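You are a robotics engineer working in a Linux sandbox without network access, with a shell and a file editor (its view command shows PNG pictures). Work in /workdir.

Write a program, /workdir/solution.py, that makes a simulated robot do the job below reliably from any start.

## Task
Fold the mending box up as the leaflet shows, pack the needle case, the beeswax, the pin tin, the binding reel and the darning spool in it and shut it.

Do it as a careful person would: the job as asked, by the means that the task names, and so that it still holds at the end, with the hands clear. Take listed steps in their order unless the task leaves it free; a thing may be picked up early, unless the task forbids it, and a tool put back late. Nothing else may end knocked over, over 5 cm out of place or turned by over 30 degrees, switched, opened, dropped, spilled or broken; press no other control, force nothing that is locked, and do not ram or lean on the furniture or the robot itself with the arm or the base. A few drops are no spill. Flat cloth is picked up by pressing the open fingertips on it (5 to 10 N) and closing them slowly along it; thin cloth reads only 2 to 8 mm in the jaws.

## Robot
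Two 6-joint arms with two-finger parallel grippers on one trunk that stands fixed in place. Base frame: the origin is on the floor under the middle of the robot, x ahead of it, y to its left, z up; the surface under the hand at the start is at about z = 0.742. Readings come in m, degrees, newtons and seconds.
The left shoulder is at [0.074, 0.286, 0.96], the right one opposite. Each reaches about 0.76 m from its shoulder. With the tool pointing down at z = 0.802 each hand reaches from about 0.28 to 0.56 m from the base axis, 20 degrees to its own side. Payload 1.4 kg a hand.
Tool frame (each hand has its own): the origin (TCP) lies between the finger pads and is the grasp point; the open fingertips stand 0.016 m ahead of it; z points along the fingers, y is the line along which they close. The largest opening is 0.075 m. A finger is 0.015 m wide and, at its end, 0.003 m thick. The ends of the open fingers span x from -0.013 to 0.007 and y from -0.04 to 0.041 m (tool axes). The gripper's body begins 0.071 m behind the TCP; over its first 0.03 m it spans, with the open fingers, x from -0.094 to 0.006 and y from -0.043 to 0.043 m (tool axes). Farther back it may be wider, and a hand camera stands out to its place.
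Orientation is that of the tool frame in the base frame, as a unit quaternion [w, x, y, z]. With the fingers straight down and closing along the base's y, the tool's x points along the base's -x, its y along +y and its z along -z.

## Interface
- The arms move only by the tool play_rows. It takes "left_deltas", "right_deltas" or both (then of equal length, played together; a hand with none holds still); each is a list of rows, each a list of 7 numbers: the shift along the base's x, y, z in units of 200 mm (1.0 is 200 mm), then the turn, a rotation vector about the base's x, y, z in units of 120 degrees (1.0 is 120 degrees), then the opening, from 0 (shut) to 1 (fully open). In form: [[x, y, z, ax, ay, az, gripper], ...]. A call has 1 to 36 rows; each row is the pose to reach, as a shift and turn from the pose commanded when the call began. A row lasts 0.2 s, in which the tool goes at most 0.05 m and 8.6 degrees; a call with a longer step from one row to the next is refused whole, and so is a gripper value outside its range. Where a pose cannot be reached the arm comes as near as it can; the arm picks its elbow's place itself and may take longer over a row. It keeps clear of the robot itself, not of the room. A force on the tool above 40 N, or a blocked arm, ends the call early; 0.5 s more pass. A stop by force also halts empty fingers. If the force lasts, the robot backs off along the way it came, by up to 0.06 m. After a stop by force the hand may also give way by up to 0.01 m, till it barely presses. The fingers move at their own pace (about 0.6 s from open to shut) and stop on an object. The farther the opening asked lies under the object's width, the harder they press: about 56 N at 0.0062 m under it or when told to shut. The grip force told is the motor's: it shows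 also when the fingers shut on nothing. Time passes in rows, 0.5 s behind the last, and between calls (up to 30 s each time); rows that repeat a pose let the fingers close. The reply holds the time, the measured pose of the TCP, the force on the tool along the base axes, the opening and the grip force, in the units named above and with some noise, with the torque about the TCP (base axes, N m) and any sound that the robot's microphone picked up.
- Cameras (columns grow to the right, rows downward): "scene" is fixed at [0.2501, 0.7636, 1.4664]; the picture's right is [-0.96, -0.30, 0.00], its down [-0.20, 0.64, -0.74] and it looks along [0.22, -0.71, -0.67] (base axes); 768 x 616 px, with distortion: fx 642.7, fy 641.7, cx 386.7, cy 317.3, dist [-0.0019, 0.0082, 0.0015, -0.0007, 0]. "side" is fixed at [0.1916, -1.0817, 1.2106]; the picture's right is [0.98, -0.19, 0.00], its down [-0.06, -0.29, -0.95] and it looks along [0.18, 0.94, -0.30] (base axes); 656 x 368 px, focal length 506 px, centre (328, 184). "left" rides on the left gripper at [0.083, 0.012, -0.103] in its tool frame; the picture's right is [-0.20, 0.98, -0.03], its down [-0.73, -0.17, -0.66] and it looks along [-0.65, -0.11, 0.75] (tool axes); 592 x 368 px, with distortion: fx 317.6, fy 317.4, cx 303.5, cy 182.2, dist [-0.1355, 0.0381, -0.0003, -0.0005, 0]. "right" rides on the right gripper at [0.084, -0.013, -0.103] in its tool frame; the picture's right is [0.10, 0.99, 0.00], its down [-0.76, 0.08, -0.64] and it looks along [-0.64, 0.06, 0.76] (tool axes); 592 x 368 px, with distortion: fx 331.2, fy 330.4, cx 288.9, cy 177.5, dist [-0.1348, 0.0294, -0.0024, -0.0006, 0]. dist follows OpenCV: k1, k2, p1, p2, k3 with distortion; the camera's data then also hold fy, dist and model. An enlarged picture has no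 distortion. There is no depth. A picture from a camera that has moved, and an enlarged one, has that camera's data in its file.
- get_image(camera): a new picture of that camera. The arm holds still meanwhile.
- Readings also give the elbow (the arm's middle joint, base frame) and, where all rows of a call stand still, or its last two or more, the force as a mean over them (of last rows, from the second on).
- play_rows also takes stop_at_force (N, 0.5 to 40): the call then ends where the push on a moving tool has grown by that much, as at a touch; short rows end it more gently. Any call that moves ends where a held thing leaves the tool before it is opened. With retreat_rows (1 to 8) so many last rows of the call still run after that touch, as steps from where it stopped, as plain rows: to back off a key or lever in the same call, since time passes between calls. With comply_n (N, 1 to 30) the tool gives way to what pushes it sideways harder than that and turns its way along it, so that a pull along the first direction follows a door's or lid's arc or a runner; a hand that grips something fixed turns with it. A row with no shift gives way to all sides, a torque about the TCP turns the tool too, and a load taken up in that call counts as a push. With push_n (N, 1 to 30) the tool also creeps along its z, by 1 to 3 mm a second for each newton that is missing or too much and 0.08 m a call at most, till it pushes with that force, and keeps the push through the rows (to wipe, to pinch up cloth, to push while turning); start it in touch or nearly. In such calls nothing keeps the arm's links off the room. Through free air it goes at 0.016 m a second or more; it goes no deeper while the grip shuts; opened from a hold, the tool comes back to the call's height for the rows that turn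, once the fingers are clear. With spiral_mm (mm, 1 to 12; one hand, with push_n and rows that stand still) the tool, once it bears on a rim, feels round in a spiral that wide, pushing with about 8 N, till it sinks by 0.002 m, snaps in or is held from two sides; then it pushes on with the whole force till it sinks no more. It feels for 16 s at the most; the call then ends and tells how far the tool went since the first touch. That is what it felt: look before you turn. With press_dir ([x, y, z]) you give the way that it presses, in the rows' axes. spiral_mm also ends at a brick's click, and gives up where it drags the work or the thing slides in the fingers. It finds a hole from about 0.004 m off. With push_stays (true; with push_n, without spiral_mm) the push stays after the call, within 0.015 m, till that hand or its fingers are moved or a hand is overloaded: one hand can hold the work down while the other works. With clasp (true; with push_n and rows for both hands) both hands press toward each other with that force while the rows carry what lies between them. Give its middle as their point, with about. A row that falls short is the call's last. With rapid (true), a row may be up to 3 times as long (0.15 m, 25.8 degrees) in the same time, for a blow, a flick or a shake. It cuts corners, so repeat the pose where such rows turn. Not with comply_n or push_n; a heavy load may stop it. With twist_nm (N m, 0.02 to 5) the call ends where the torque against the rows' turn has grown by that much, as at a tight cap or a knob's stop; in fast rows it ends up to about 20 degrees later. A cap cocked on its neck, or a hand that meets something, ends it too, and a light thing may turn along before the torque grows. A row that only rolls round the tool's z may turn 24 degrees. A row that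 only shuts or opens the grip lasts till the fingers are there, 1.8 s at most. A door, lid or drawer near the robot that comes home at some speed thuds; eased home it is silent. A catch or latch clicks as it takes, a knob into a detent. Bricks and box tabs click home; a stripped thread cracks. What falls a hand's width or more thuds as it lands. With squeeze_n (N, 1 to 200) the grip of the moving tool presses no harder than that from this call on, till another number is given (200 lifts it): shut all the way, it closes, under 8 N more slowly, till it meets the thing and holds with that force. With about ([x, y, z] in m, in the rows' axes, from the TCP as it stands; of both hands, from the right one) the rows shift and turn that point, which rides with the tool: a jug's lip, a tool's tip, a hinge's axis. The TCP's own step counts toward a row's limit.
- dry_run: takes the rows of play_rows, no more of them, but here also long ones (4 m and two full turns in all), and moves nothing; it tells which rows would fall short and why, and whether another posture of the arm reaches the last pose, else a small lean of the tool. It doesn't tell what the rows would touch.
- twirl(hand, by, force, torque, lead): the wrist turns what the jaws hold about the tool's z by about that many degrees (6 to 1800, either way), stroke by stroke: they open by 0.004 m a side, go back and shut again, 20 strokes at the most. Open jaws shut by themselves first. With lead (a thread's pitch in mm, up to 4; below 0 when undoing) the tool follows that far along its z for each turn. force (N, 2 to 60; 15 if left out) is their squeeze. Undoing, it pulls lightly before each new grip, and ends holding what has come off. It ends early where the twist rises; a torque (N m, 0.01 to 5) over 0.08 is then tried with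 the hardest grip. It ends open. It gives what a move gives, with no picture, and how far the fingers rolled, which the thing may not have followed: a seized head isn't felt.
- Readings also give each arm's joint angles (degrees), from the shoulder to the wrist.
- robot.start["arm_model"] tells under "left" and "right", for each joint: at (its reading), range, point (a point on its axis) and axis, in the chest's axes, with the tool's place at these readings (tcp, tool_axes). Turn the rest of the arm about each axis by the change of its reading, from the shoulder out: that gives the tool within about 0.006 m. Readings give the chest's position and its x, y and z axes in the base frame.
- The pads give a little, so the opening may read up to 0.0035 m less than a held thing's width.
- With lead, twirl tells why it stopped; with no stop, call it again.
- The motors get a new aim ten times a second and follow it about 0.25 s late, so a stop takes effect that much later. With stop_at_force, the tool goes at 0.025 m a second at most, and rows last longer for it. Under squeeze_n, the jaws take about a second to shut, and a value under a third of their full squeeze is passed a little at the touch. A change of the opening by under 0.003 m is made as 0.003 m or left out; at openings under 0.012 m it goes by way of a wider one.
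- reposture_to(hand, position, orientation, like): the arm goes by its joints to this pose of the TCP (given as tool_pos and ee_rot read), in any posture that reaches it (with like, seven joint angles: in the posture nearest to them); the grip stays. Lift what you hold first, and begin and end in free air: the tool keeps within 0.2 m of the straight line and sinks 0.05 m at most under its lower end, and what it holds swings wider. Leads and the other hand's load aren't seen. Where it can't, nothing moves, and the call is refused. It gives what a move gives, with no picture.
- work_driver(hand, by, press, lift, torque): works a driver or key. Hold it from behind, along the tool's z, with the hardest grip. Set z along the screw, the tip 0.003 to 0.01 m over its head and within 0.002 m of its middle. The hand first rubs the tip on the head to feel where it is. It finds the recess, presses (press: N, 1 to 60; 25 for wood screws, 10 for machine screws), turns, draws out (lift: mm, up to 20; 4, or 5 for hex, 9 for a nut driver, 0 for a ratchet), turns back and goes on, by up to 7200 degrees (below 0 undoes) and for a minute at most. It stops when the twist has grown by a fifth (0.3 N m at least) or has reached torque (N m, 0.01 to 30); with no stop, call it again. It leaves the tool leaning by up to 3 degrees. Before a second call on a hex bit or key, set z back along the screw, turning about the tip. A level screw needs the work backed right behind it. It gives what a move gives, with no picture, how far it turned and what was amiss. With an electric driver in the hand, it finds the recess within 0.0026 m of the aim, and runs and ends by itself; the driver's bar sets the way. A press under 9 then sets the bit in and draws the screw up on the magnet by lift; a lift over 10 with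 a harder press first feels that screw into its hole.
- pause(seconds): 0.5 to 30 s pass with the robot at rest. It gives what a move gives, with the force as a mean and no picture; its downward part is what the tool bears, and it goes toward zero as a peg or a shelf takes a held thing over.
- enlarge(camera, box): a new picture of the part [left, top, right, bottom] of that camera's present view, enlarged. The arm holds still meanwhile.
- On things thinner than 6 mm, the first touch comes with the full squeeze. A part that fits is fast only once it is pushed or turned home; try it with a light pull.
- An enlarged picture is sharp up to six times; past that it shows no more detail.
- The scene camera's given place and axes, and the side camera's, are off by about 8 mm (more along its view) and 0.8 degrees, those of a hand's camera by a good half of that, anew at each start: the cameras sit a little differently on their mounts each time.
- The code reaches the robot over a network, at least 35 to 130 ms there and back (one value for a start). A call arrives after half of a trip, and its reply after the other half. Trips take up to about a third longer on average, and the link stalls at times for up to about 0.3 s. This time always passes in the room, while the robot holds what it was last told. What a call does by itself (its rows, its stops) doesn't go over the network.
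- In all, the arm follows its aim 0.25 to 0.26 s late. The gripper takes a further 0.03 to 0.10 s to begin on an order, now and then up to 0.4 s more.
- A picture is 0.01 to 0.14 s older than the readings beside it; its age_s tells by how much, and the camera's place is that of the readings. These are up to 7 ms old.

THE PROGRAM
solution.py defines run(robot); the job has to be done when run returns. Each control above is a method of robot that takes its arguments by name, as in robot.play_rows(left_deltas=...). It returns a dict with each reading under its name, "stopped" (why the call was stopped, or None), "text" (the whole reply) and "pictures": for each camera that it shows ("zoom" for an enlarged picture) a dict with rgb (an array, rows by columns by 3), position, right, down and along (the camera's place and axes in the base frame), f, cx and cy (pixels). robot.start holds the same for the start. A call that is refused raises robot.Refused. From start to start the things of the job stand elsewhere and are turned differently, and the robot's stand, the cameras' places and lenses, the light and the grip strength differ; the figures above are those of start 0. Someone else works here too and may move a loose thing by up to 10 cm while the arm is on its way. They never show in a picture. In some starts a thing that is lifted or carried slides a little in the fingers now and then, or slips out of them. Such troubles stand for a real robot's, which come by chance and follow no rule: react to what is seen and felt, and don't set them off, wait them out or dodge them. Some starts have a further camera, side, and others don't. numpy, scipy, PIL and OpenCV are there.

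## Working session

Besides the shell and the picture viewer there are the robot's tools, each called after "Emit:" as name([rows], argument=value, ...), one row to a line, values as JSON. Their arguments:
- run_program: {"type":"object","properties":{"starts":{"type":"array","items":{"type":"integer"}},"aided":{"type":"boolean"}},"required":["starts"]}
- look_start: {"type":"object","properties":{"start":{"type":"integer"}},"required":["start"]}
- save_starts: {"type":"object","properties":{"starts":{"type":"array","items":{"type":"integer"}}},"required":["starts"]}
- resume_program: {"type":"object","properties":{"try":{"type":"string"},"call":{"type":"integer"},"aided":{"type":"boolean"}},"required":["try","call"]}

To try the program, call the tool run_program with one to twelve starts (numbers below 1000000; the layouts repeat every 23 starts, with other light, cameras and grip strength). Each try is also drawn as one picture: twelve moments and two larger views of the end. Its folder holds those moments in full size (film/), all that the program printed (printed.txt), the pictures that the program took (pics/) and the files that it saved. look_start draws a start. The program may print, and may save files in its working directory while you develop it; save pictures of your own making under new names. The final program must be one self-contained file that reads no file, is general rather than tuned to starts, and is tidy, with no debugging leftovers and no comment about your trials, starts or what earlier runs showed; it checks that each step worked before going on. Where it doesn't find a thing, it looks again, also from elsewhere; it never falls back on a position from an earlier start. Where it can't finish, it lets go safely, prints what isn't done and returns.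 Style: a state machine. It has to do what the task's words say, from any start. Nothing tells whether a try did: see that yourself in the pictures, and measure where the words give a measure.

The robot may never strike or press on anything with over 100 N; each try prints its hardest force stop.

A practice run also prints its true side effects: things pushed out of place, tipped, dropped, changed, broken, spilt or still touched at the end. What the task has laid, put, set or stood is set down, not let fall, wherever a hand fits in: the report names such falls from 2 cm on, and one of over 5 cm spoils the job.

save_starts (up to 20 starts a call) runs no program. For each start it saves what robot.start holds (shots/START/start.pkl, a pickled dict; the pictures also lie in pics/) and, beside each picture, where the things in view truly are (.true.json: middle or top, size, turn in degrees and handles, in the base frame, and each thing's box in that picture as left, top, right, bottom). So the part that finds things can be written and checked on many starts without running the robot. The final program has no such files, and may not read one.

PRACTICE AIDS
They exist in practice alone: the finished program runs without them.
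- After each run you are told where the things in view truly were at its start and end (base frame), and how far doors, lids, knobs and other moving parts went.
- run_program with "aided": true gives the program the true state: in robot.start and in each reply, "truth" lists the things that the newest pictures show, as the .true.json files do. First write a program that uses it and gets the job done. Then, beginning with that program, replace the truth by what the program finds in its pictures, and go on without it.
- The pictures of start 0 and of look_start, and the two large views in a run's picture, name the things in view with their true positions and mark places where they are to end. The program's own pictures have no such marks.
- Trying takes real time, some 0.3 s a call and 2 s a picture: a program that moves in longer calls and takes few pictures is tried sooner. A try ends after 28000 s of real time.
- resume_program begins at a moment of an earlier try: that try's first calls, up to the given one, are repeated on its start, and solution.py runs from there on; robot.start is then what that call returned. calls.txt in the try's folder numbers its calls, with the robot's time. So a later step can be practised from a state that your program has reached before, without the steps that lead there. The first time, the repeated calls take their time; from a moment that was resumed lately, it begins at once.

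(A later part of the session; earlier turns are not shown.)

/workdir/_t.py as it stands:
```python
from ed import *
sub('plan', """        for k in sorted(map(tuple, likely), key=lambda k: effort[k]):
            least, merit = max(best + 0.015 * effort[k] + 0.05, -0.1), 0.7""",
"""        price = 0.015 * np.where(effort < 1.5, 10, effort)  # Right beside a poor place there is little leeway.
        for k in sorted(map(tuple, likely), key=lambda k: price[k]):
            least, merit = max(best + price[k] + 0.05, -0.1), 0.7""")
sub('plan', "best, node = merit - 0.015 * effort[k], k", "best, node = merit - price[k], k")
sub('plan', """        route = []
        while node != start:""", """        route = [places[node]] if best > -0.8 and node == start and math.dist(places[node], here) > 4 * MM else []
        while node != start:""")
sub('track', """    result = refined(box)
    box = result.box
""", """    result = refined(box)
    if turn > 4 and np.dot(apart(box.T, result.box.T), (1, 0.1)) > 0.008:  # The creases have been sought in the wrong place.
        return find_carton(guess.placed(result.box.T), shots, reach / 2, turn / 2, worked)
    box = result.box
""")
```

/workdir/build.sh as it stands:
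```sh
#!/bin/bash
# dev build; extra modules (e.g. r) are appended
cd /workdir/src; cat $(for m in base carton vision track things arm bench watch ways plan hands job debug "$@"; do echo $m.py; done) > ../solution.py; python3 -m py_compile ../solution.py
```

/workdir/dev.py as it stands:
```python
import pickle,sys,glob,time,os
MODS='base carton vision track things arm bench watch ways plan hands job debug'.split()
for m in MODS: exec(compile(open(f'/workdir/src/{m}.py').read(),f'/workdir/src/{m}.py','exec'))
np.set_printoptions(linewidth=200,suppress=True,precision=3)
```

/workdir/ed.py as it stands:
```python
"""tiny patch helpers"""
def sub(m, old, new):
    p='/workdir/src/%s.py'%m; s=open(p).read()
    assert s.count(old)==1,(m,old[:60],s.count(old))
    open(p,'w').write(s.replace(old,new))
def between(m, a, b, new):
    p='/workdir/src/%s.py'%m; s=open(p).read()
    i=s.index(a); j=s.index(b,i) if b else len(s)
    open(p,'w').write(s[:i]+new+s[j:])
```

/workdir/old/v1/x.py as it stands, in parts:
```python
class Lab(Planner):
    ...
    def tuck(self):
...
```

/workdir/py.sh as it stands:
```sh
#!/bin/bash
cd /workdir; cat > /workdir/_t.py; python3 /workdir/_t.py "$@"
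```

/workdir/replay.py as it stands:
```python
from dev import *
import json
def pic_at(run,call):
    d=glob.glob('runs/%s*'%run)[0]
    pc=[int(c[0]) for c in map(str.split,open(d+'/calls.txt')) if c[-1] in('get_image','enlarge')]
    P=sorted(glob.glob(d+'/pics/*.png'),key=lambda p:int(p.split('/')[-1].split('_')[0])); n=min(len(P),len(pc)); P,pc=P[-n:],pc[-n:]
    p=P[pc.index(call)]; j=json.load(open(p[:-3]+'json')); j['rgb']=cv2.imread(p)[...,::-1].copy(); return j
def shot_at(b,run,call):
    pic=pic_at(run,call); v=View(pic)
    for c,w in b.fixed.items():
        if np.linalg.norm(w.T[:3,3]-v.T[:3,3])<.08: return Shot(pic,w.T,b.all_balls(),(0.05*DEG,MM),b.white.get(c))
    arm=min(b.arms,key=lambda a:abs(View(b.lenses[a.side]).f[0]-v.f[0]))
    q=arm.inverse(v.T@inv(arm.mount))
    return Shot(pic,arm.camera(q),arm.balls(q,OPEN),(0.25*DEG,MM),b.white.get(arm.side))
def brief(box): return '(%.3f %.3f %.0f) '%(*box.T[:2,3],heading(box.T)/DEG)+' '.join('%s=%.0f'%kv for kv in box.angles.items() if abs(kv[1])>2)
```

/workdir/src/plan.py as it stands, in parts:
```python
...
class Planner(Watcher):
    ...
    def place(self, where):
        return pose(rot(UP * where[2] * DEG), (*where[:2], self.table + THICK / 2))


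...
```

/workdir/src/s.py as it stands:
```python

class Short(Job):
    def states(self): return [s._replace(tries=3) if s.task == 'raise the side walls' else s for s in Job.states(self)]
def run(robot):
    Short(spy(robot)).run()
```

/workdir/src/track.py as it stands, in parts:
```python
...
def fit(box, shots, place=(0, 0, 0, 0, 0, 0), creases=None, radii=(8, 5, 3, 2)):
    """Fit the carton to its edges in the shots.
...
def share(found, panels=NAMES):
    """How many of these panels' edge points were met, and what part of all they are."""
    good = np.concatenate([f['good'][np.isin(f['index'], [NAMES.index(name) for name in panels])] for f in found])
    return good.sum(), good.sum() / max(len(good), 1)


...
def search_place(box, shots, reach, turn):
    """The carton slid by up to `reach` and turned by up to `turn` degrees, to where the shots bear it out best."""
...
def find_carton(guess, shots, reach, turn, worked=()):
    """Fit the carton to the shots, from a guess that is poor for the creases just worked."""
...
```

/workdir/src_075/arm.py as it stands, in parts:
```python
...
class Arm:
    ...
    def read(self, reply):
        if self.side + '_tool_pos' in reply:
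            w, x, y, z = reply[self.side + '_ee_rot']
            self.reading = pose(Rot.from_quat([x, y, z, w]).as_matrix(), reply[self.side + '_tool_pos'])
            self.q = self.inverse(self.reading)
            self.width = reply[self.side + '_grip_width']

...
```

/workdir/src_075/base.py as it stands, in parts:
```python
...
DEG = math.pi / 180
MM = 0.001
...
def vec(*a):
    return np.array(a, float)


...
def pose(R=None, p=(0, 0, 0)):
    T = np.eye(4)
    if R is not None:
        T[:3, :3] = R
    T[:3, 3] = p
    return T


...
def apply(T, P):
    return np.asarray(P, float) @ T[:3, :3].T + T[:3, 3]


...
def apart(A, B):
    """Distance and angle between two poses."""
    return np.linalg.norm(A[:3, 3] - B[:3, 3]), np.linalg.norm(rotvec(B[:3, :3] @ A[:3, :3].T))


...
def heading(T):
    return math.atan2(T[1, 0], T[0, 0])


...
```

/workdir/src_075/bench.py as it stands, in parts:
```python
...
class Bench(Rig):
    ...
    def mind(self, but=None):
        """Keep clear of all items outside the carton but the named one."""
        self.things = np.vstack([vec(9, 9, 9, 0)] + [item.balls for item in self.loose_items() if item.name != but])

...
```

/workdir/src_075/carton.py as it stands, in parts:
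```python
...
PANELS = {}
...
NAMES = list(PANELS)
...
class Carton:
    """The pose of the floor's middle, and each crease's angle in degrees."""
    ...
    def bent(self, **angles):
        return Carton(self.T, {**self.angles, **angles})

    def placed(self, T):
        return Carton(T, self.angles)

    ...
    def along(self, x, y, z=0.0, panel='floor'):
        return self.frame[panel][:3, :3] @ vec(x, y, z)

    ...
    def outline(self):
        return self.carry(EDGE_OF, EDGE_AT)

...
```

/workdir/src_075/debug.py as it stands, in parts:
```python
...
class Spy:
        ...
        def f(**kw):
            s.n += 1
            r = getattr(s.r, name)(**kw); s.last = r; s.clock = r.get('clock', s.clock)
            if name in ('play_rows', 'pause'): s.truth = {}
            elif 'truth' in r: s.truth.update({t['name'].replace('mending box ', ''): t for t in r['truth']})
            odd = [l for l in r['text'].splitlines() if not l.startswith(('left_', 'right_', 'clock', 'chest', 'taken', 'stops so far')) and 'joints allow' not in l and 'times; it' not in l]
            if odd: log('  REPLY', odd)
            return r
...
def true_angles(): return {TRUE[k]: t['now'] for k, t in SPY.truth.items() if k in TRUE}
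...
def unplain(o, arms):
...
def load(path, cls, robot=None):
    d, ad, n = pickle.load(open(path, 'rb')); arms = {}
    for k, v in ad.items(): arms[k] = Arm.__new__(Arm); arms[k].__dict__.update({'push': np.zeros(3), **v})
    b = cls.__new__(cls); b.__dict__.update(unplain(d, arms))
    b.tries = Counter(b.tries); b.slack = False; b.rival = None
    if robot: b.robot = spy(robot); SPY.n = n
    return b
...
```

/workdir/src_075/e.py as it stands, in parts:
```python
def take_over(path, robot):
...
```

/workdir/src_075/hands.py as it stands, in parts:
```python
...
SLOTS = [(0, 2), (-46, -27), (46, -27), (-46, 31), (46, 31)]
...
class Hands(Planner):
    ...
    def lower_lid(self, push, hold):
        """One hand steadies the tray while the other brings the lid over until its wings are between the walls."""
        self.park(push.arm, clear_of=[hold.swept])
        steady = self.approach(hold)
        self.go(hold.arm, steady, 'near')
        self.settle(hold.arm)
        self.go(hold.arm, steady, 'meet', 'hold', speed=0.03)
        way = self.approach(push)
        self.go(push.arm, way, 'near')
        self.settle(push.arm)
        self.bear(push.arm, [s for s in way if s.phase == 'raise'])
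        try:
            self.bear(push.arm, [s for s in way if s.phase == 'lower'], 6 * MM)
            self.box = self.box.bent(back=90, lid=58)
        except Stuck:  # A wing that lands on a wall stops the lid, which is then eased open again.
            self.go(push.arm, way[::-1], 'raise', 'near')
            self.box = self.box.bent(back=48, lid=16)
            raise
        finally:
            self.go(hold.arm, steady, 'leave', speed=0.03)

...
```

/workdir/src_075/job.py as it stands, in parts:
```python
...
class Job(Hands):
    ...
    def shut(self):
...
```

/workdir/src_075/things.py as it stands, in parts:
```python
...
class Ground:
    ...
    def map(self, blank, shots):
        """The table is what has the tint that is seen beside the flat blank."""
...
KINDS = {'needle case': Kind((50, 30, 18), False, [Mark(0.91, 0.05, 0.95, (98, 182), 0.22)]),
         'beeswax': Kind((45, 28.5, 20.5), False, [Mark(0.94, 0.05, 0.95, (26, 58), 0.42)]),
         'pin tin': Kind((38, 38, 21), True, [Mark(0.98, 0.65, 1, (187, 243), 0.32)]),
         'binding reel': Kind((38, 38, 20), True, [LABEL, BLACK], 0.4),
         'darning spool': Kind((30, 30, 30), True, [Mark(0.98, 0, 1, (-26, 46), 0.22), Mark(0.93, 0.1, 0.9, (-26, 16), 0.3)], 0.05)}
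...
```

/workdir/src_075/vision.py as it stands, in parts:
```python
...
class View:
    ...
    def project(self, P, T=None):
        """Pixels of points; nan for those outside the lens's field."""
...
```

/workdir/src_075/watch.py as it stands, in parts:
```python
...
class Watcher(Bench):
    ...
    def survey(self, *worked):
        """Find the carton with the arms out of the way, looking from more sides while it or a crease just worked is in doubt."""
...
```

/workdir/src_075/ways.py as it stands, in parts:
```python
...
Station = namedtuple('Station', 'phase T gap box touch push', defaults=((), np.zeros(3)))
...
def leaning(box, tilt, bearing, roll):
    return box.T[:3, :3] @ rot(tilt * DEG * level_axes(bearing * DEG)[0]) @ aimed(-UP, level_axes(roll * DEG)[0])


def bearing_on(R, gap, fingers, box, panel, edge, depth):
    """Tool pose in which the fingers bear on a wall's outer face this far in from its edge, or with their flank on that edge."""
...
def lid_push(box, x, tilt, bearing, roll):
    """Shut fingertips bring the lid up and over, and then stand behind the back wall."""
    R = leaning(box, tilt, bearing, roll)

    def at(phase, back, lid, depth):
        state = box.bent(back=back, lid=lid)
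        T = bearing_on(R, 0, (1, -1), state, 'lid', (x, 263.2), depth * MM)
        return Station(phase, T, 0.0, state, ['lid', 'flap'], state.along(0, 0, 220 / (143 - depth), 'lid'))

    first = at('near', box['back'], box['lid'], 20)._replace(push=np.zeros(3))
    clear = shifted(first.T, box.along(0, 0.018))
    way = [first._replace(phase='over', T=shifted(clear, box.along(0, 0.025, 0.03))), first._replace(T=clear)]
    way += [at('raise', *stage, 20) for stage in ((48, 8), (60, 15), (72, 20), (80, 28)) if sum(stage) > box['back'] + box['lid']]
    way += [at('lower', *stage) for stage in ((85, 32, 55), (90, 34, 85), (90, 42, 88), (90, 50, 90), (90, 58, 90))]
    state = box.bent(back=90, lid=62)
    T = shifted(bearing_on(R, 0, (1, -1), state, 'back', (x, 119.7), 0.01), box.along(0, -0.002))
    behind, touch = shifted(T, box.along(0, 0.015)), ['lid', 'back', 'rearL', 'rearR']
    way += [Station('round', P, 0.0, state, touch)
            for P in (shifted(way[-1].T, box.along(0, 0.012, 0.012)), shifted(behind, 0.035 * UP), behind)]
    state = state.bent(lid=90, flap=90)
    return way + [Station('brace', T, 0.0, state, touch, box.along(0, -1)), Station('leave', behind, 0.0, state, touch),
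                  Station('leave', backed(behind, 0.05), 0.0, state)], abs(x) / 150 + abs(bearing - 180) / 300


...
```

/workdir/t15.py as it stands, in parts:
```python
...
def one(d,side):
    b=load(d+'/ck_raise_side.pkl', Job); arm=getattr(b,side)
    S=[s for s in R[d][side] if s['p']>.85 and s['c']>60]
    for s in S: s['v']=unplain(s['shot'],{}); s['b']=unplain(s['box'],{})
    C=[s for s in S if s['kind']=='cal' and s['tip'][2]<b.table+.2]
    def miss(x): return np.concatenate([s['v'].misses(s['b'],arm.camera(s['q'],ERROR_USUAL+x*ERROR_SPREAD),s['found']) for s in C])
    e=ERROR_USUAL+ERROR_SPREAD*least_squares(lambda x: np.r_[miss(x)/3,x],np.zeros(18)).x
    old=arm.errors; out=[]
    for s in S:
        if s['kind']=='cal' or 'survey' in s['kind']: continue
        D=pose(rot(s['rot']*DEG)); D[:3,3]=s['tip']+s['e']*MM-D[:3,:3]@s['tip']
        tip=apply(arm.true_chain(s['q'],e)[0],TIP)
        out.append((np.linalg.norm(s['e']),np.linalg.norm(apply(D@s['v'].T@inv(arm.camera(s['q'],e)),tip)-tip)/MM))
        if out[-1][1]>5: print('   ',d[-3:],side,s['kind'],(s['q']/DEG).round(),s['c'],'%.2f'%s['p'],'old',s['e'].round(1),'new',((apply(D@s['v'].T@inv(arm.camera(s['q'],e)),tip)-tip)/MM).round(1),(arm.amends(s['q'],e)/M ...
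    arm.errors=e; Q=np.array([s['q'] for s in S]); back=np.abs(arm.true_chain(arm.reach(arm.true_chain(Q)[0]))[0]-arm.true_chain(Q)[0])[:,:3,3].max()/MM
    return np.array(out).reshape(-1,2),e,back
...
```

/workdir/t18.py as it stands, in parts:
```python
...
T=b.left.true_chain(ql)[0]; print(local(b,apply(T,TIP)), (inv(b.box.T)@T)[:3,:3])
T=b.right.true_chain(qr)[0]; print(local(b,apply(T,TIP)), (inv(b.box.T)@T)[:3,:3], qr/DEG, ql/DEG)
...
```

View /tmp/m.png

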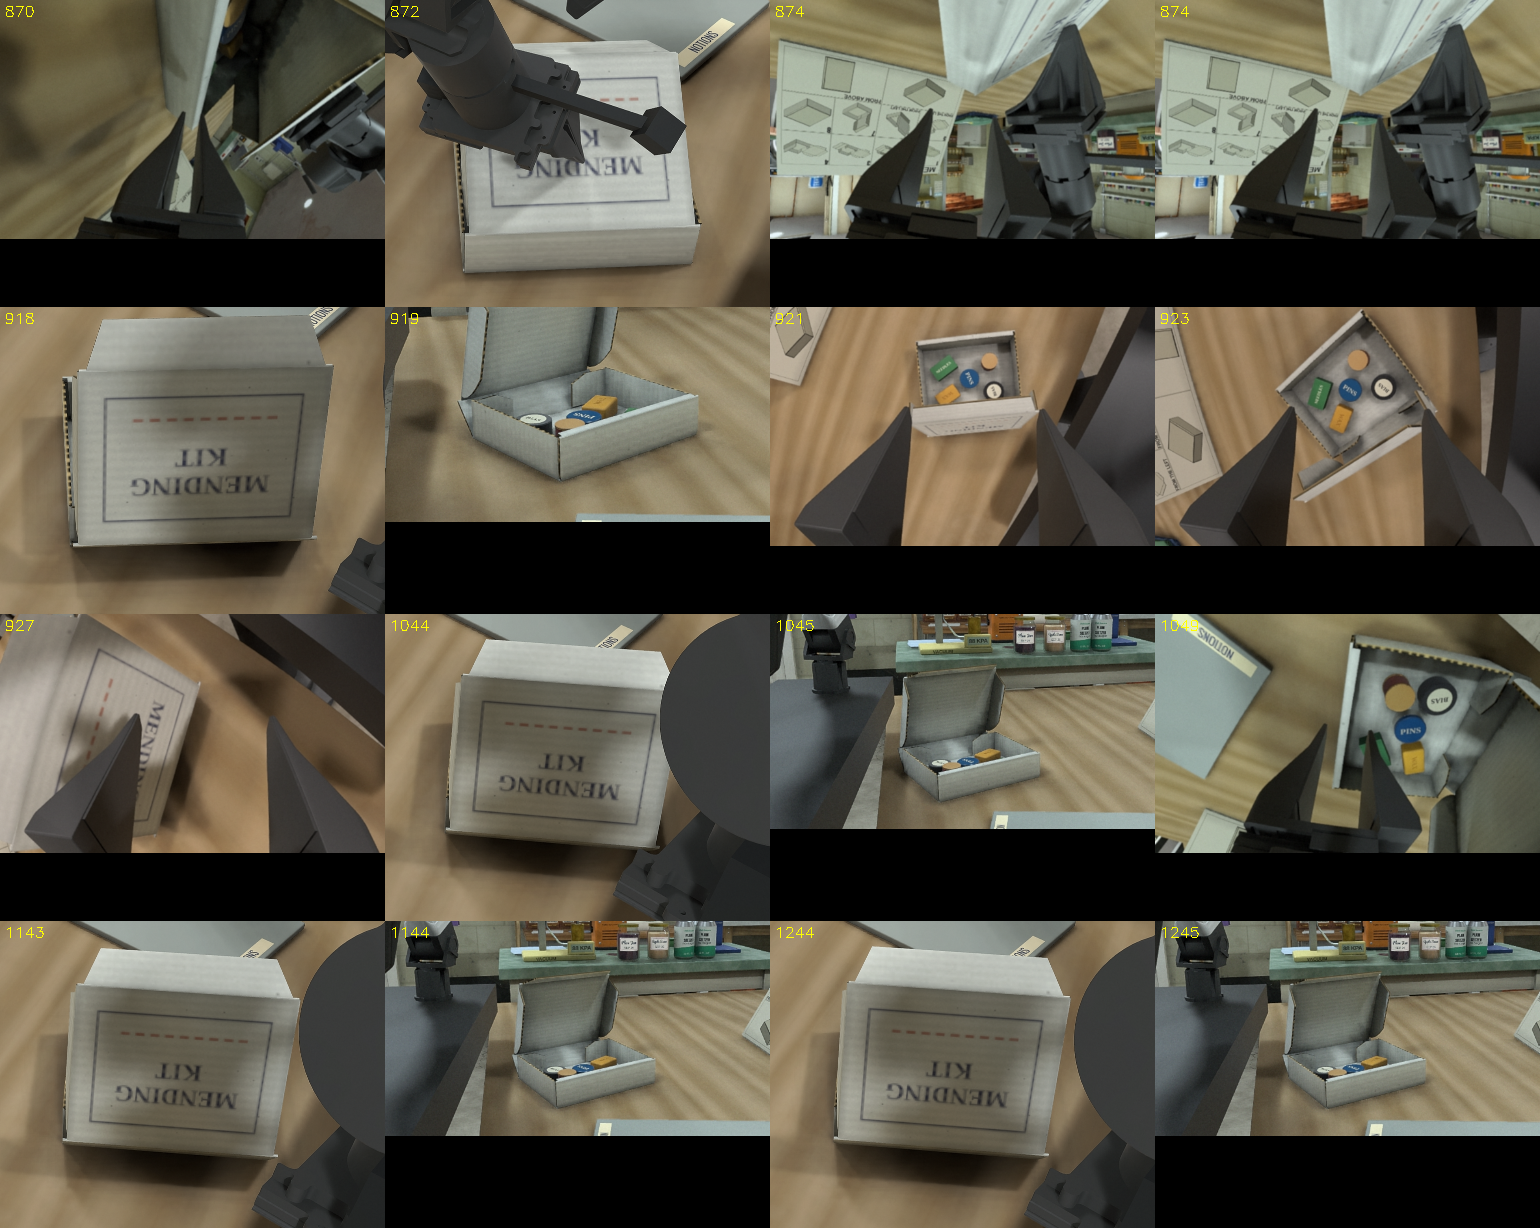

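```bash
cd /workdir; sed -n '5,42p' src/carton.py | cut -c1-150; grep -n "def shut" -B2 -A4 src/carton.py; ./py.sh <<'EOF'
from dev import *
box=Carton(np.eye(4),dict(sideL=89,sideR=89,earL=89.5,earR=89.5,rearL=90,rearR=90,front=89,top=82,inner=97,back=52,lid=56,wingL=86,wingR=86,flap=50))
im=np.full((720,1300,3),255,np.uint8)
def draw(b,names,c):
    for n in names:
        O=PANELS[n]['outline']; P=apply(b.frame[n],np.c_[O[:,:2],0*O[:,0]])/MM
        cv2.polylines(im,[np.c_[500+P[:,1]*3.5,700-P[:,2]*3.5].astype(np.int32)],True,c,1,cv2.LINE_AA)
draw(box,['sideR','front','top','inner'],(0,0,0)); draw(box,['rearR'],(0,0,255))
for (a,l),c in zip(((52,56),(65,56),(78,56),(90,56),(90,93)),((200,0,0),(0,160,0),(0,140,200),(200,0,200),(120,120,120))): draw(box.bent(back=a,lid=l),['back','lid','wingR','flap'],c)
cv2.imwrite('/tmp/m.png',im[:,100:1000])
EOF
```

```text
# ---------------------------------------------------------------------------------------------

THICK = 3 * MM
HALF_W, HALF_D = 91.5, 76.55
PANELS = {}


def add_panel(name, parent, hinge, away, outline, creases):
    """`creases` numbers the sides of the outline that are folds rather than cuts."""
    PANELS[name] = dict(parent=parent, hinge=vec(*hinge, 0) * MM, axis=np.cross(vec(*away, 0), UP),
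                        outline=np.array(outline, float) * MM, creases=creases)


def add_pair(name, parent, hinge, away, outline, creases):
    for side, m in (('L', vec(-1, 1)), ('R', vec(1, 1))):
        add_panel(name + side, parent if parent in PANELS else parent + side, hinge * m, away * m, outline * m, creases)


def mirrored(*half):
    return list(half) + [(-x, y) for x, y in reversed(half)]


add_panel('floor', None, (0, 0), (0, 1), mirrored((91.5, -76.55), (91.5, 76.55)), (0, 1, 2, 3))
add_pair('side', 'floor', (91.5, 0), (1, 0), [(91.5, -73.2), (134.9, -73.2), (134.9, 73.2), (91.5, 73.2)], (0, 2, 3))
add_pair('ear', 'side', (114, -73.2), (0, -1), [(94.8, -73.2), (94.8, -130), (123, -130), (133, -109.8), (133, -73.2)], (4,))
add_pair('rear', 'side', (114, 73.2), (0, 1), [(133, 73.2), (133, 103.5), (123, 124), (95, 124), (95, 73.2)], (4,))
add_panel('front', 'floor', (0, -76.55), (0, -1), mirrored((93.1, -119.8), (93.1, -76.55)), (1, 3))
add_panel('top', 'front', (0, -119.8), (0, -1), mirrored((89.3, -126.5), (89.3, -119.8)), (1, 3))
add_panel('inner', 'top', (0, -126.5), (0, -1),
          mirrored((32.7, -168.4), (35.2, -171.4), (65.6, -171.4), (68.1, -168.4), (85.8, -168.4), (89.3, -126.5)), (5,))
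add_panel('back', 'floor', (0, 76.55), (0, 1), mirrored((91.9, 76.55), (91.9, 119.7)), (1, 3))
add_panel('lid', 'back', (0, 119.7), (0, 1), mirrored((88.4, 119.7), (88.4, 263.2)), (0, 1, 2, 3))
add_pair('wing', 'lid', (87, 191), (1, 0), [(88.4, 126.3), (95.3, 128.3), (101.1, 132.3), (108.2, 140), (115.4, 150.9),
                                            (122.3, 164.9), (122.3, 243), (88.4, 256.2)], (7,))
add_panel('flap', 'lid', (0, 263.2), (0, 1), mirrored((82.8, 263.2), (70.6, 298.4)), (3,))
SLOT = np.array([(32.2, -72.9), (32.2, -68.4), (68.6, -68.4), (68.6, -72.9)]) * MM
NAMES = list(PANELS)
SIDES, EARS, WINGS = ('sideL', 'sideR'), ('rearL', 'rearR', 'earL', 'earR'), ('wingL', 'wingR')
```

View /tmp/m.png

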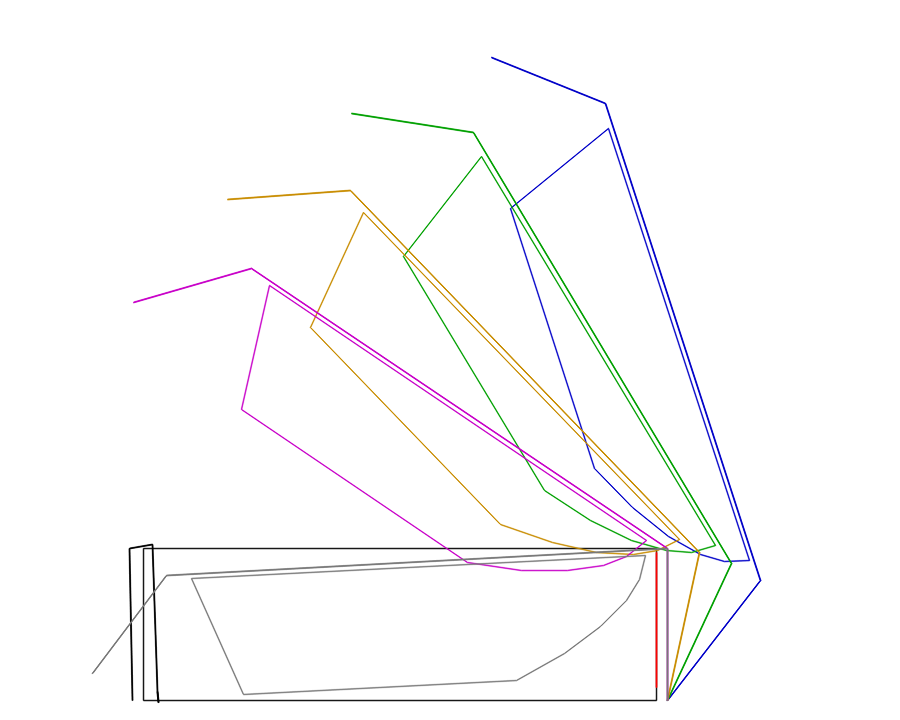

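```bash
cd /workdir && awk '$1>=820 && $1<843' runs/077_start328/calls.txt | awk '{printf "%s:%s:%s ", $1,int($2), substr($4,1,2)}'; nproc; cat > t22.py <<'EOF'
from dev import *
from multiprocessing import Pool
def one(f):
    d=pickle.load(open(f,'rb'))
    if isinstance(d['worked'],str) or d['true'] is None: return
    g=unplain({k:d[k] for k in ('true','guess','got')},{})
    if np.dot(apart(g['guess'].T,g['true'].T),(1,.1))<.012: return
    for s in d['shots']: s['d']['rgb']=cv2.imdecode(s['d']['rgb'],1)
    S=unplain(d['shots'],{})
    r=find_carton(g['guess'],S,.032,12,d['worked']); t=g['true']
    e=lambda b:(round(apart(b.T,t.T)[0]/MM,1),round(max([abs(b[k]-t[k]) for k in d['known'] if k not in('top','inner')]+[0])))
    return f[5:],len(S),e(g['got']),e(r.box),round(share(r.found)[1],2)
if __name__=='__main__':
    R=[r for r in Pool(2).map(one,sorted(glob.glob('runs/069*/look*')+glob.glob('runs/071*/look*')),8) if r]
    print(len(R))
    for r in R:
        if abs(r[2][0]-r[3][0])>1 or abs(r[2][1]-r[3][1])>3: print(*r)
EOF
OMP_NUM_THREADS=1 nohup python3 t22.py > /tmp/t22.txt 2>&1 &
cd /workdir; sed -i 's/tries=3/tries=1/' src/s.py; ./build.sh s
```

```text
820:1469:en 821:1469:en 822:1503:pl 823:1503:en 824:1504:en 825:1504:ge 826:1505:pl 827:1506:pl 828:1507:pl 829:1507:pl 830:1508:pl 831:1510:pl 832:1512:pl 833:1514:pl 834:1515:pl 835:1517:pl 836:1521:pl 837:1521:en 838:1521:en 839:1528:pl 840:1528:en 841:1528:en 842:1528:ge 2
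```

Emit:
run_program(starts=[328], aided=true)

```text
start 328: the program ran to its end; ended at 183 s after 99 calls; force stops 0; side effects: none; picture: runs/081_start328/film.png
truly, at the start (base frame, m): mending box middle [0.344, 0.243, 0.74], turned -102.0 degrees; needle case middle [0.4, -0.188, 0.756], turned -132.0 degrees; mending box inside top [0.346, 0.243, 0.742], turned -102.0 degrees; beeswax middle [0.408, -0.084, 0.757], turned 165.0 degrees; pin tin middle [0.487, -0.129, 0.758], turned 168.0 degrees; binding reel middle [0.539, -0.154, 0.758], turned -106.0 degrees; darning spool middle [0.471, -0.178, 0.763], turned -79.0 degrees; notions board middle [0.458, -0.152, 0.743], turned -99.0 degrees; mending box right side middle [0.32, 0.133, 0.74], turned to 0.0 degrees (shut 90.0, open 0.0); mending box right back ear middle [0.416, 0.112, 0.74], turned to 0.0 degrees (shut 90.0, open 0.0); mending box right front ear middle [0.222, 0.154, 0.74], turned to -0.0 degrees (shut 90.0, open 0.0); mending box back wall middle [0.44, 0.223, 0.74], turned to -0.0 degrees (shut 90.0, open 0.0); mending box front wall middle [0.248, 0.264, 0.74], turned to -0.0 degrees (shut 90.0, open 0.0); mending box wall top middle [0.224, 0.27, 0.74], turned to -0.0 degrees (shut 90.0, open 0.0); mending box right lid wing middle [0.512, 0.101, 0.74], turned to 0.0 degrees (shut 90.0, open 0.0); mending box inner wall middle [0.2, 0.275, 0.74], turned to 0.0 degrees (shut 90.0, open 0.0)
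truly, at the end (base frame, m): mending box middle [0.344, 0.243, 0.74], turned -102.0 degrees; needle case middle [0.4, -0.188, 0.756], turned -132.0 degrees; mending box inside top [0.346, 0.243, 0.742], turned -102.0 degrees; beeswax middle [0.408, -0.084, 0.757], turned 165.0 degrees; pin tin middle [0.487, -0.129, 0.758], turned 168.0 degrees; binding reel middle [0.539, -0.154, 0.758], turned -106.0 degrees; darning spool middle [0.471, -0.178, 0.763], turned -79.0 degrees; mending box left front ear middle [0.275, 0.375, 0.754], turned to 30.8 degrees (shut 90.0, open 0.0); mending box inner wall middle [0.2, 0.275, 0.74], turned to 0.0 degrees (shut 90.0, open 0.0); mending box wall top middle [0.224, 0.27, 0.74], turned to 0.0 degrees (shut 90.0, open 0.0); mending box front wall middle [0.249, 0.265, 0.74], turned to 0.0 degrees (shut 90.0, open 0.0); mending box left side middle [0.369, 0.354, 0.74], turned to 0.0 degrees (shut 90.0, open 0.0); mending box right front ear middle [0.222, 0.155, 0.74], turned to 0.0 degrees (shut 90.0, open 0.0)
truly, parts that move: mending box right side turns from 90 (shut) to 0 (open) degrees: 0 at the start, 0 to 0 on the way, 0 at the end; mending box right back ear turns from 90 (shut) to 0 (open) degrees: 0 at the start, 0 to 0 on the way, 0 at the end; mending box right front ear turns from 90 (shut) to 0 (open) degrees: -0 at the start, -0 to -0 on the way, 0 at the end; mending box back wall turns from 90 (shut) to 0 (open) degrees: -0 at the start, -0 to -0 on the way, -0 at the end; mending box front wall turns from 90 (shut) to 0 (open) degrees: -0 at the start, -0 to -0 on the way, 0 at the end; mending box wall top turns from 90 (shut) to 0 (open) degrees: -0 at the start, -0 to -0 on the way, 0 at the end;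 mending box right lid wing turns from 90 (shut) to 0 (open) degrees: 0 at the start, 0 to 0 on the way, 0 at the end; mending box inner wall turns from 90 (shut) to 0 (open) degrees: 0 at the start, 0 to 0 on the way, 0 at the end
Not done: raise the side walls, fold in the ears, raise the front wall, square the side walls, lock the front wall, press the tabs home, raise the back wall, fold the wings and the flap, pack the items, shut the lid.
```

```bash
cd /workdir && cat /tmp/t22.txt; cat tuck.sh; ./tuck.sh 071 | cut -c1-200
```

```text
multiprocessing.pool.RemoteTraceback: 
"""
Traceback (most recent call last):
  File "/workdir/t22.py", line 10, in one
    r=find_carton(g['guess'],S,.032,12,d['worked']); t=g['true']
  File "/workdir/src/track.py", line 230, in find_carton
    box = search_place(guess, shots, reach, turn)
  File "/workdir/src/track.py", line 190, in search_place
    score += shot.backing(shot.project(turned.carry(index, flat) + shifts[:, None]), n).sum(1)
             ~~~~~~~~~~~~^^^^^^^^^^^^^^^^^^^^^^^^^^^^^^^^^^^^^^^^^^^^^^^^^^^^^^^^^^^^^^
  File "/workdir/src/track.py", line 94, in backing
    return (sample(self.grain, U) * np.stack([n[:, 0] ** 2 - n[:, 1] ** 2, 2 * n[:, 0] * n[:, 1]], 1)).sum(-1)
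                   ^^^^^^^^^^
  File "/workdir/src/track.py", line 86, in grain
    L = cv2.GaussianBlur(np.log(self.colour + 12), (0, 0), 1.6)
                                ^^^^^^^^^^^
AttributeError: 'Shot' object has no attribute 'colour'
"""

The above exception was the direct cause of the following exception:

Traceback (most recent call last):
  File "/workdir/t22.py", line 14, in <module>
    R=[r for r in Pool(2).map(one,sorted(glob.glob('runs/069*/look*')+glob.glob('runs/071*/look*')),8) if r]
                  ~~~~~~~~~~~^^^^^^^^^^^^^^^^^^^^^^^^^^^^^^^^^^^^^^^^^^^^^^^^^^^^^^^^^^^^^^^^^^^^^^^^^
AttributeError: 'Shot' object has no attribute 'colour'
#!/bin/bash
for d in runs/$1_start*; do [ -f $d/log.txt ] || continue; python3 - $d <<'EOF'
import sys,re
L=open(sys.argv[1]+'/log.txt').read().splitlines()
idx=[i for i,l in enumerate(L) if '== tucking' in l]
for i in idx:
    out=[]
    for l in L[i+1:i+22]:
        m=re.search(r'\. (tuck|free|shut|press) err \[(.*?)\] F \S+ w \S+(.*)',l)
        if m:
            d=dict(re.findall(r'(\w+)=(-?\d+)/',m[3]))
            out.append(m[1][0]+':%s,%s,%s'%(d.get('back','-'),d.get('lid','-'),d.get('flap','-')))
        if 'REPLY' in l: out.append('!')
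        if '==' in l: break
    print(sys.argv[1][5:],' '.join(L[i].split()[4:8]),' '.join(out))
EOF
done
071_start309 left x=0 skew=0 flip=-1 t:-,64,67 t:86,70,84 t:85,75,93 t:86,80,109 t:86,85,113 f:86,84,91 f:86,84,90 f:86,84,90 s:-,94,86 p:-,94,86
071_start310 left x=-25 skew=-15 flip=-1 t:-,64,64 t:-,66,83 t:-,71,100 t:86,79,111 t:-,85,115 f:-,83,91 f:-,84,91 f:-,84,90 s:-,94,86 p:-,94,86
071_start311 right x=0 skew=-15 flip=-1 t:-,-,71 t:86,70,84 t:85,76,92 t:86,80,102 t:86,86,105 f:86,86,90 f:86,86,90 f:86,86,90 s:-,94,85 p:-,94,85
071_start312 right x=0 skew=-30 flip=1 t:-,64,72 t:-,66,88 t:-,71,104 t:-,76,116 t:-,80,123 f:-,78,114 f:-,79,96 f:-,80,96 s:-,91,90 p:-,91,89
071_start313 right x=0 skew=-15 flip=1 t:-,64,74 t:-,66,91 t:85,75,100 t:85,79,115 t:-,79,129 f:-,75,119 f:-,77,96 f:-,77,96 s:-,92,88 p:-,92,88
071_start314 left x=0 skew=45 flip=-1 t:-,64,67 t:-,66,88 t:-,70,101 t:-,76,113 t:-,83,116 f:-,84,91 f:86,84,90 f:86,84,90 s:-,94,86 p:-,94,86
071_start315 left x=0 skew=0 flip=-1 t:-,63,66 t:-,67,87 t:87,74,96 t:85,79,104 t:86,85,107 f:86,83,90 f:86,83,90 f:86,83,90 s:87,94,86 p:87,95,84
071_start316 left x=0 skew=-15 flip=-1 t:-,64,67 t:-,69,85 t:85,76,93 t:85,79,113 t:86,85,111 f:86,83,90 f:86,83,90 f:86,84,90 s:-,94,86 p:-,94,86
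071_start317 left x=0 skew=-15 flip=-1 t:-,64,68 t:-,68,87 t:85,75,94 t:85,80,114 t:86,85,116 f:87,83,92 f:86,83,91 f:86,84,90 s:88,94,86 p:88,94,86
```

```bash
cd /workdir && grep -n "class Shot" -A16 src/track.py; grep -ln "imdecode" t1*.py t2*.py; grep -n -A3 "imdecode" t20.py t17.py t18.py t19.py | head -12; ./py.sh <<'EOF'
from replay import *
b=load('runs/081_start328/ck_raise_side.pkl',Job); R='077_start328'
box=Carton(b.place(vec(.35,.07,-15)),dict(sideL=89.5,sideR=89.5,earL=89.5,earR=89.5,rearL=90,rearR=90,front=89,top=83,inner=96,back=37,lid=3,wingL=85,wingR=85,flap=50))
def br(box): return '(%.4f %.4f %.1f) '%(*box.T[:2,3],heading(box.T)/DEG)+' '.join('%s=%.1f'%(k,box[k]) for k in ('sideL','sideR','back','lid','flap','wingL','wingR'))
S=[shot_at(b,R,c) for c in (837,838)]
box=search_place(box,S,.14,40); r=find_carton(box,S,.012,4,('back','lid','flap')); box=r.box; print(br(box),share(r.found))
for cs in ((840,841,842),(850,851,852)):
    S=[shot_at(b,R,c) for c in cs]
    r=fit(box,S,(0, 0, 0.02, 0.003, 0.003, 0), dict.fromkeys(NAMES[1:], 0.5), (6, 4, 3, 2)); box=r.box; print(cs,br(box),share(r.found))
b.box=box; b.packed=set(KINDS); b.items={}; b.mind()
class Done(Exception): pass
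def ll(push,hold): print(push.arm.side,push.option,push.merit,hold.option,hold.merit)
def tf(push,tuck): print(tuck.arm.side,tuck.option,tuck.merit); raise Done
b.lower_lid=ll; b.tuck_flap=tf
try: b.shut()
except Done: pass
box=box.bent(back=90,lid=58)
S=[shot_at(b,R,c) for c in (868,869,870)]
r=find_carton(box,S,.016,6,['lid']); print(br(r.box),share(r.found)); box=box.placed(r.box.T)
S2=[shot_at(b,R,c) for c in (872,873,874)]
r=fit(box,S2,(0, 0, 0.02, 0.003, 0.003, 0), dict.fromkeys(NAMES[1:], 0.5), (6, 4, 3, 2)); print(br(r.box),share(r.found))
I=[]
for s in S2[:2]:
    im=s.rgb[...,::-1].copy()
    for u in np.nan_to_num(s.project(r.box.outline())): cv2.circle(im,tuple(int(x) for x in np.clip(u,-9,999)),1,(0,0,255),-1)
    I.append(cv2.resize(im,None,fx=420/len(im),fy=420/len(im)))
cv2.imwrite('/tmp/m.png',np.hstack(I))
S=[shot_at(b,R,c) for c in (918,919)]
r=find_carton(box.bent(back=52,lid=56),S,.032,12,('back','lid','flap')); print(br(r.box),share(r.found))
EOF
awk '$1>=874 && $1<919' runs/077_start328/calls.txt | awk '{printf "%s:%s ", $1,$2}'
```

```text
13:class Shot(View):
14-    """A view made ready for finding the carton's edges. `slack` is the doubt in its pose (rad, m), `white` the card's colour."""
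15-
16-    def __init__(self, pic, T=None, balls=np.zeros((0, 4)), slack=(0.1 * DEG, 0.5 * MM), white=None):
17-        super().__init__(pic)
18-        self.T = self.T if T is None else T
19-        self.balls, self.slack, self.white = balls, np.repeat(slack, 3), white
20-        self.colour = cv2.GaussianBlur(self.rgb.astype(np.float32), (0, 0), 0.8)
21-        self.pale = self.colour @ np.float32([0, 0.3, 0.7])
22-        bright = self.colour.max(2)
23-        dark = (bright < 0.36 * np.percentile(bright, 90)).astype(np.uint8)
24-        size = max(9, int(self.f[0] / 160) | 1)
25-        self.dark = cv2.dilate(cv2.erode(dark, np.ones((size + 6, size + 6))), np.ones((size + 18, size + 18)))
26-
27-    def covers(self, P, T):
28-        return self.inside(self.project(P, T), 6) & ~behind(self.balls, P, T[:3, 3])
29-
t22.py
(0.3665 0.1619 -54.6) sideL=86.6 sideR=82.0 back=35.7 lid=6.0 flap=135.4 wingL=86.2 wingR=85.1 (np.int64(226), np.float64(0.3049932523616734))
(840, 841, 842) (0.3673 0.1616 -54.5) sideL=86.5 sideR=81.7 back=35.6 lid=5.9 flap=135.5 wingL=86.3 wingR=85.2 (np.int64(269), np.float64(0.32885085574572126))
(850, 851, 852) (0.3675 0.1600 -54.8) sideL=86.3 sideR=81.9 back=35.3 lid=5.7 flap=135.5 wingL=86.3 wingR=85.2 (np.int64(212), np.float64(0.34359805510534847))
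874:1567.8 875:1569.1 876:1570.7 877:1573.2 878:1574.0 879:1574.8 880:1575.6 881:1576.4 882:1577.6 883:1578.8 884:1579.6 885:1580.3 886:1581.3 887:1582.1 888:1583.3 889:1584.1 890:1584.9 891:1585.6 892:1586.4 893:1587.4 894:1588.2 895:1589.0 896:1589.8 897:1590.6 898:1591.6 899:1592.4 900:1593.1 901:1593.9 902:1594.7 903:1595.9 904:1596.7 905:1597.5 906:1598.3 907:1599.1 908:1600.6 909:1602.1 910:1603.1 911:1604.5 912:1606.0 913:1614.5 914:1616.3 915:1618.9 916:1622.2 917:1626.9 918:1627.2 Traceback (most recent call last):
  File "/workdir/_t.py", line 15, in <module>
    try: b.shut()
         ~~~~~~^^
  File "/workdir/src/job.py", line 214, in shut
    push, hold, tuck = self.arrange(team_at)
                       ~~~~~~~~~~~~^^^^^^^^^
  File "/workdir/src/hands.py", line 38, in arrange
    self.perform(plan)
    ~~~~~~~~~~~~^^^^^^
  File "/workdir/src/hands.py", line 148, in perform
    way, self.worked = self.approach(plan), step.worked
                       ~~~~~~~~~~~~~^^^^^^
  File "/workdir/src/hands.py", line 80, in approach
    self.travel(plan.arm, plan.arm.reach(first.T), first.gap)
    ~~~~~~~~~~~^^^^^^^^^^^^^^^^^^^^^^^^^^^^^^^^^^^^^^^^^^^^^^
  File "/workdir/src/bench.py", line 97, in travel
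    self.play({arm: [(p, gap, np.zeros(3)) for p in route]}, 0.22, 40)
    ~~~~~~~~~^^^^^^^^^^^^^^^^^^^^^^^^^^^^^^^^^^^^^^^^^^^^^^^^^^^^^^^^^
  File "/workdir/src/arm.py", line 217, in play
    self.send({arm: np.array([np.interp(part, clock, k) for k in K.T]).T for arm, K in keys.items()}, options)
    ~~~~~~~~~^^^^^^^^^^^^^^^^^^^^^^^^^^^^^^^^^^^^^^^^^^^^^^^^^^^^^^^^^^^^^^^^^^^^^^^^^^^^^^^^^^^^^^^^^^^^^^^^^
  File "/workdir/src/arm.py", line 227, in send
    reply = self.take(self.robot.play_rows(**deltas, **options))
                      ^^^^^^^^^^
AttributeError: 'Job' object has no attribute 'robot'. Did you mean: 'room'?
```

View /tmp/m.png

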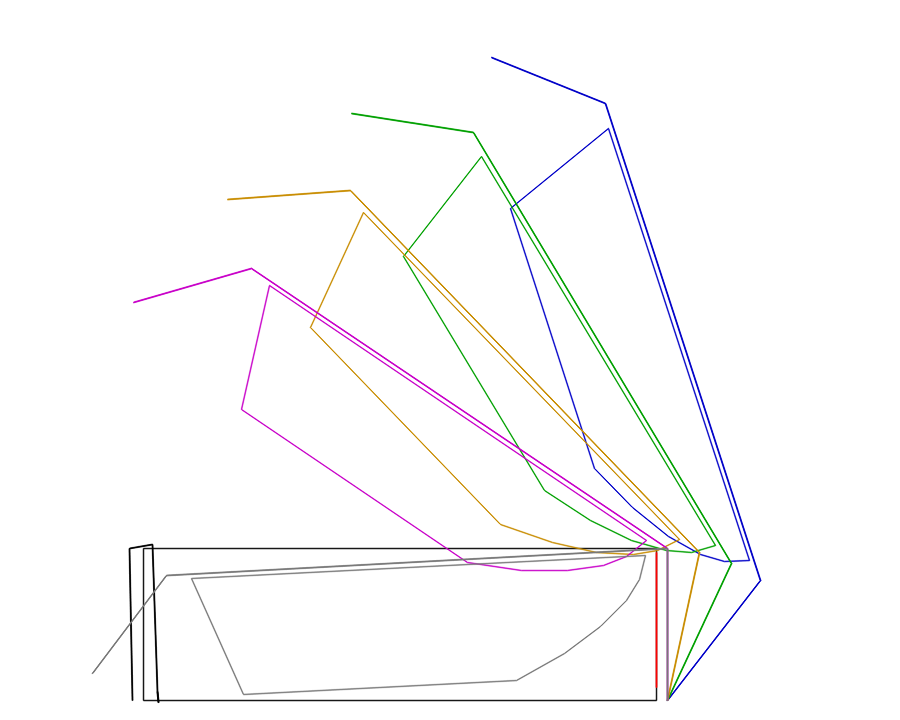

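```bash
cd /workdir && sed -i 's/search_place(box,S,.14,40)/search_place(box,S,.22,70)/; s/^except Done: pass/except Exception as e: print(repr(e))/' _t.py && python3 _t.py; python3 - <<'EOF'
s=open('/workdir/t22.py').read()
s=s.replace("    r=find_carton(","""    for s in S:
        s.colour = cv2.GaussianBlur(s.rgb.astype(np.float32), (0, 0), 0.8); s.pale = s.colour @ np.float32([0, 0.3, 0.7]); br = s.colour.max(2); size = max(9, int(s.f[0] / 160) | 1)
        s.dark = cv2.dilate(cv2.erode((br < 0.36 * np.percentile(br, 90)).astype(np.uint8), np.ones((size + 6, size + 6))), np.ones((size + 18, size + 18)))
    r=find_carton(""")
open('/workdir/t22.py','w').write(s)
EOF
OMP_NUM_THREADS=1 nohup python3 t22.py > /tmp/t22.txt 2>&1 &
```

```text
(0.3892 0.1542 35.5) sideL=88.1 sideR=89.8 back=33.4 lid=-0.9 flap=51.9 wingL=86.1 wingR=88.1 (np.int64(665), np.float64(0.8322903629536921))
(840, 841, 842) (0.3895 0.1547 35.6) sideL=87.9 sideR=89.8 back=33.5 lid=-1.0 flap=51.9 wingL=86.2 wingR=87.9 (np.int64(845), np.float64(0.8720330237358102))
(850, 851, 852) (0.3894 0.1548 35.6) sideL=88.1 sideR=89.7 back=33.4 lid=-0.9 flap=52.0 wingL=86.1 wingR=87.9 (np.int64(421), np.float64(0.621861152141802))
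left {'x': 0, 'tilt': 30, 'bearing': 140, 'roll': 150} 0.8666666666666667 {'depth': 10, 'skew': -15, 'flip': 1} 0.757591178764085
right {'x': 0, 'skew': -45, 'flip': 1} 0.32905074385844885
Done()
(0.3891 0.1545 35.5) sideL=88.1 sideR=88.8 back=89.9 lid=57.7 flap=52.9 wingL=87.2 wingR=86.8 (np.int64(472), np.float64(0.9111969111969112))
(0.3891 0.1555 35.5) sideL=87.9 sideR=89.0 back=89.9 lid=57.9 flap=52.4 wingL=86.2 wingR=87.2 (np.int64(405), np.float64(0.8940397350993378))
(0.3917 0.1532 34.8) sideL=88.8 sideR=89.8 back=50.1 lid=53.7 flap=24.1 wingL=86.4 wingR=86.6 (np.int64(456), np.float64(0.8636363636363636))
```

View /tmp/m.png

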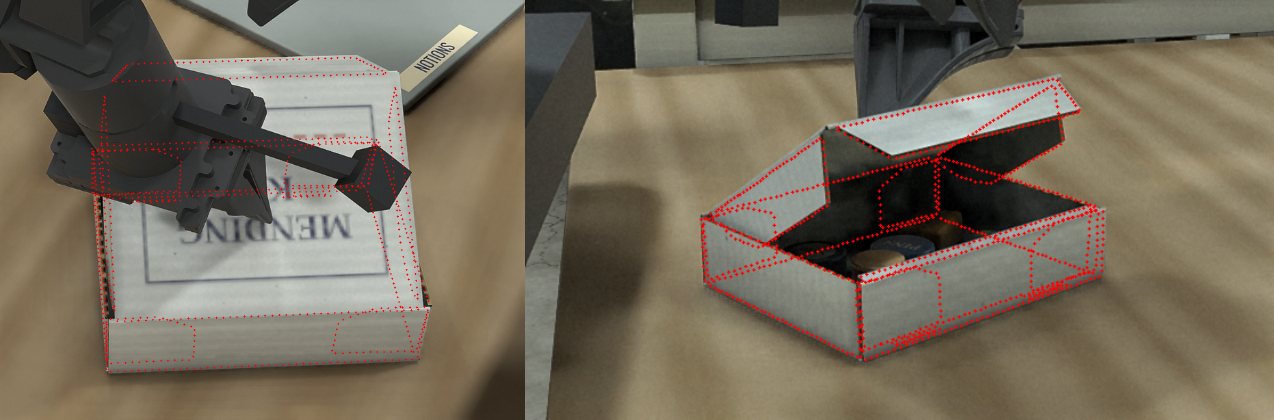

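```bash
cd /workdir && ./py.sh <<'EOF'
from ed import *
sub('ways', '''    """Shut fingertips bring the lid up and over, and then stand behind the back wall."""
    R = leaning(box, tilt, bearing, roll)

    def at(phase, back, lid, depth):
        state = box.bent(back=back, lid=lid)
        T = bearing_on(R, 0, (1, -1), state, 'lid', (x, 263.2), depth * MM)
        return Station(phase, T, 0.0, state, ['lid', 'flap'], state.along(0, 0, 220 / (143 - depth), 'lid'))
''', '''    """Shut fingertips bring the lid up and over, and then stand behind the back wall.

    A lid that has been creased before is pushed by its foot, or its wings would wedge on the back ears.
    """
    R = leaning(box, tilt, bearing, roll)

    def at(phase, back, lid, depth):
        state, by_foot = box.bent(back=back, lid=max(lid, box['lid'])), box['lid'] > 35 and depth < 88
        T = bearing_on(R, 0, (1, -1), state, 'lid', (x, 263.2), (132 if by_foot else depth) * MM)
        square = state.along(0, 0, 1, 'lid')
        push = 2.5 * (square + state.along(0, 0, 1, 'back')) if by_foot else square * 220 / (143 - depth)
        return Station(phase, T, 0.0, state, ['lid', 'flap'] + ['back'] * bool(by_foot), push)
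''')
sub('ways', "(80, 28)) if sum(stage) > box['back'] + box['lid']]", "(80, 28)) if stage[0] > box['back']]")
sub('hands', "self.box = self.box.bent(back=48, lid=16)", "self.box = self.box.bent(back=48, lid=max(self.box['lid'], 16))")
EOF
cat > src/e3.py <<'EOF'

def ready(robot):
    b = take_over('/workdir/runs/081_start328/ck_raise_side.pkl', robot)
    b.box = Carton(b.box.T, {**dict(sideL=88.5, sideR=89.5, earL=89.5, earR=89.5, rearL=90, rearR=90, front=89, top=83, inner=96, back=33.5, lid=0, wingL=86, wingR=87, flap=52), **true_angles()})
    b.packed = set(KINDS); b.clicks = 2
    for name, slot in zip(KINDS, SLOTS): b.items[name] = b.items[name].placed(b.box.T @ pose(p=vec(*slot, 1.5) * MM))
    b.mind(); b.survey()
    return b
def run(robot):
    b = ready(robot)
    b.tries['shut the lid'] = 3
    b.run()
EOF
./build.sh e e3; sleep 200; cat /tmp/t22.txt
```

```text
89
```

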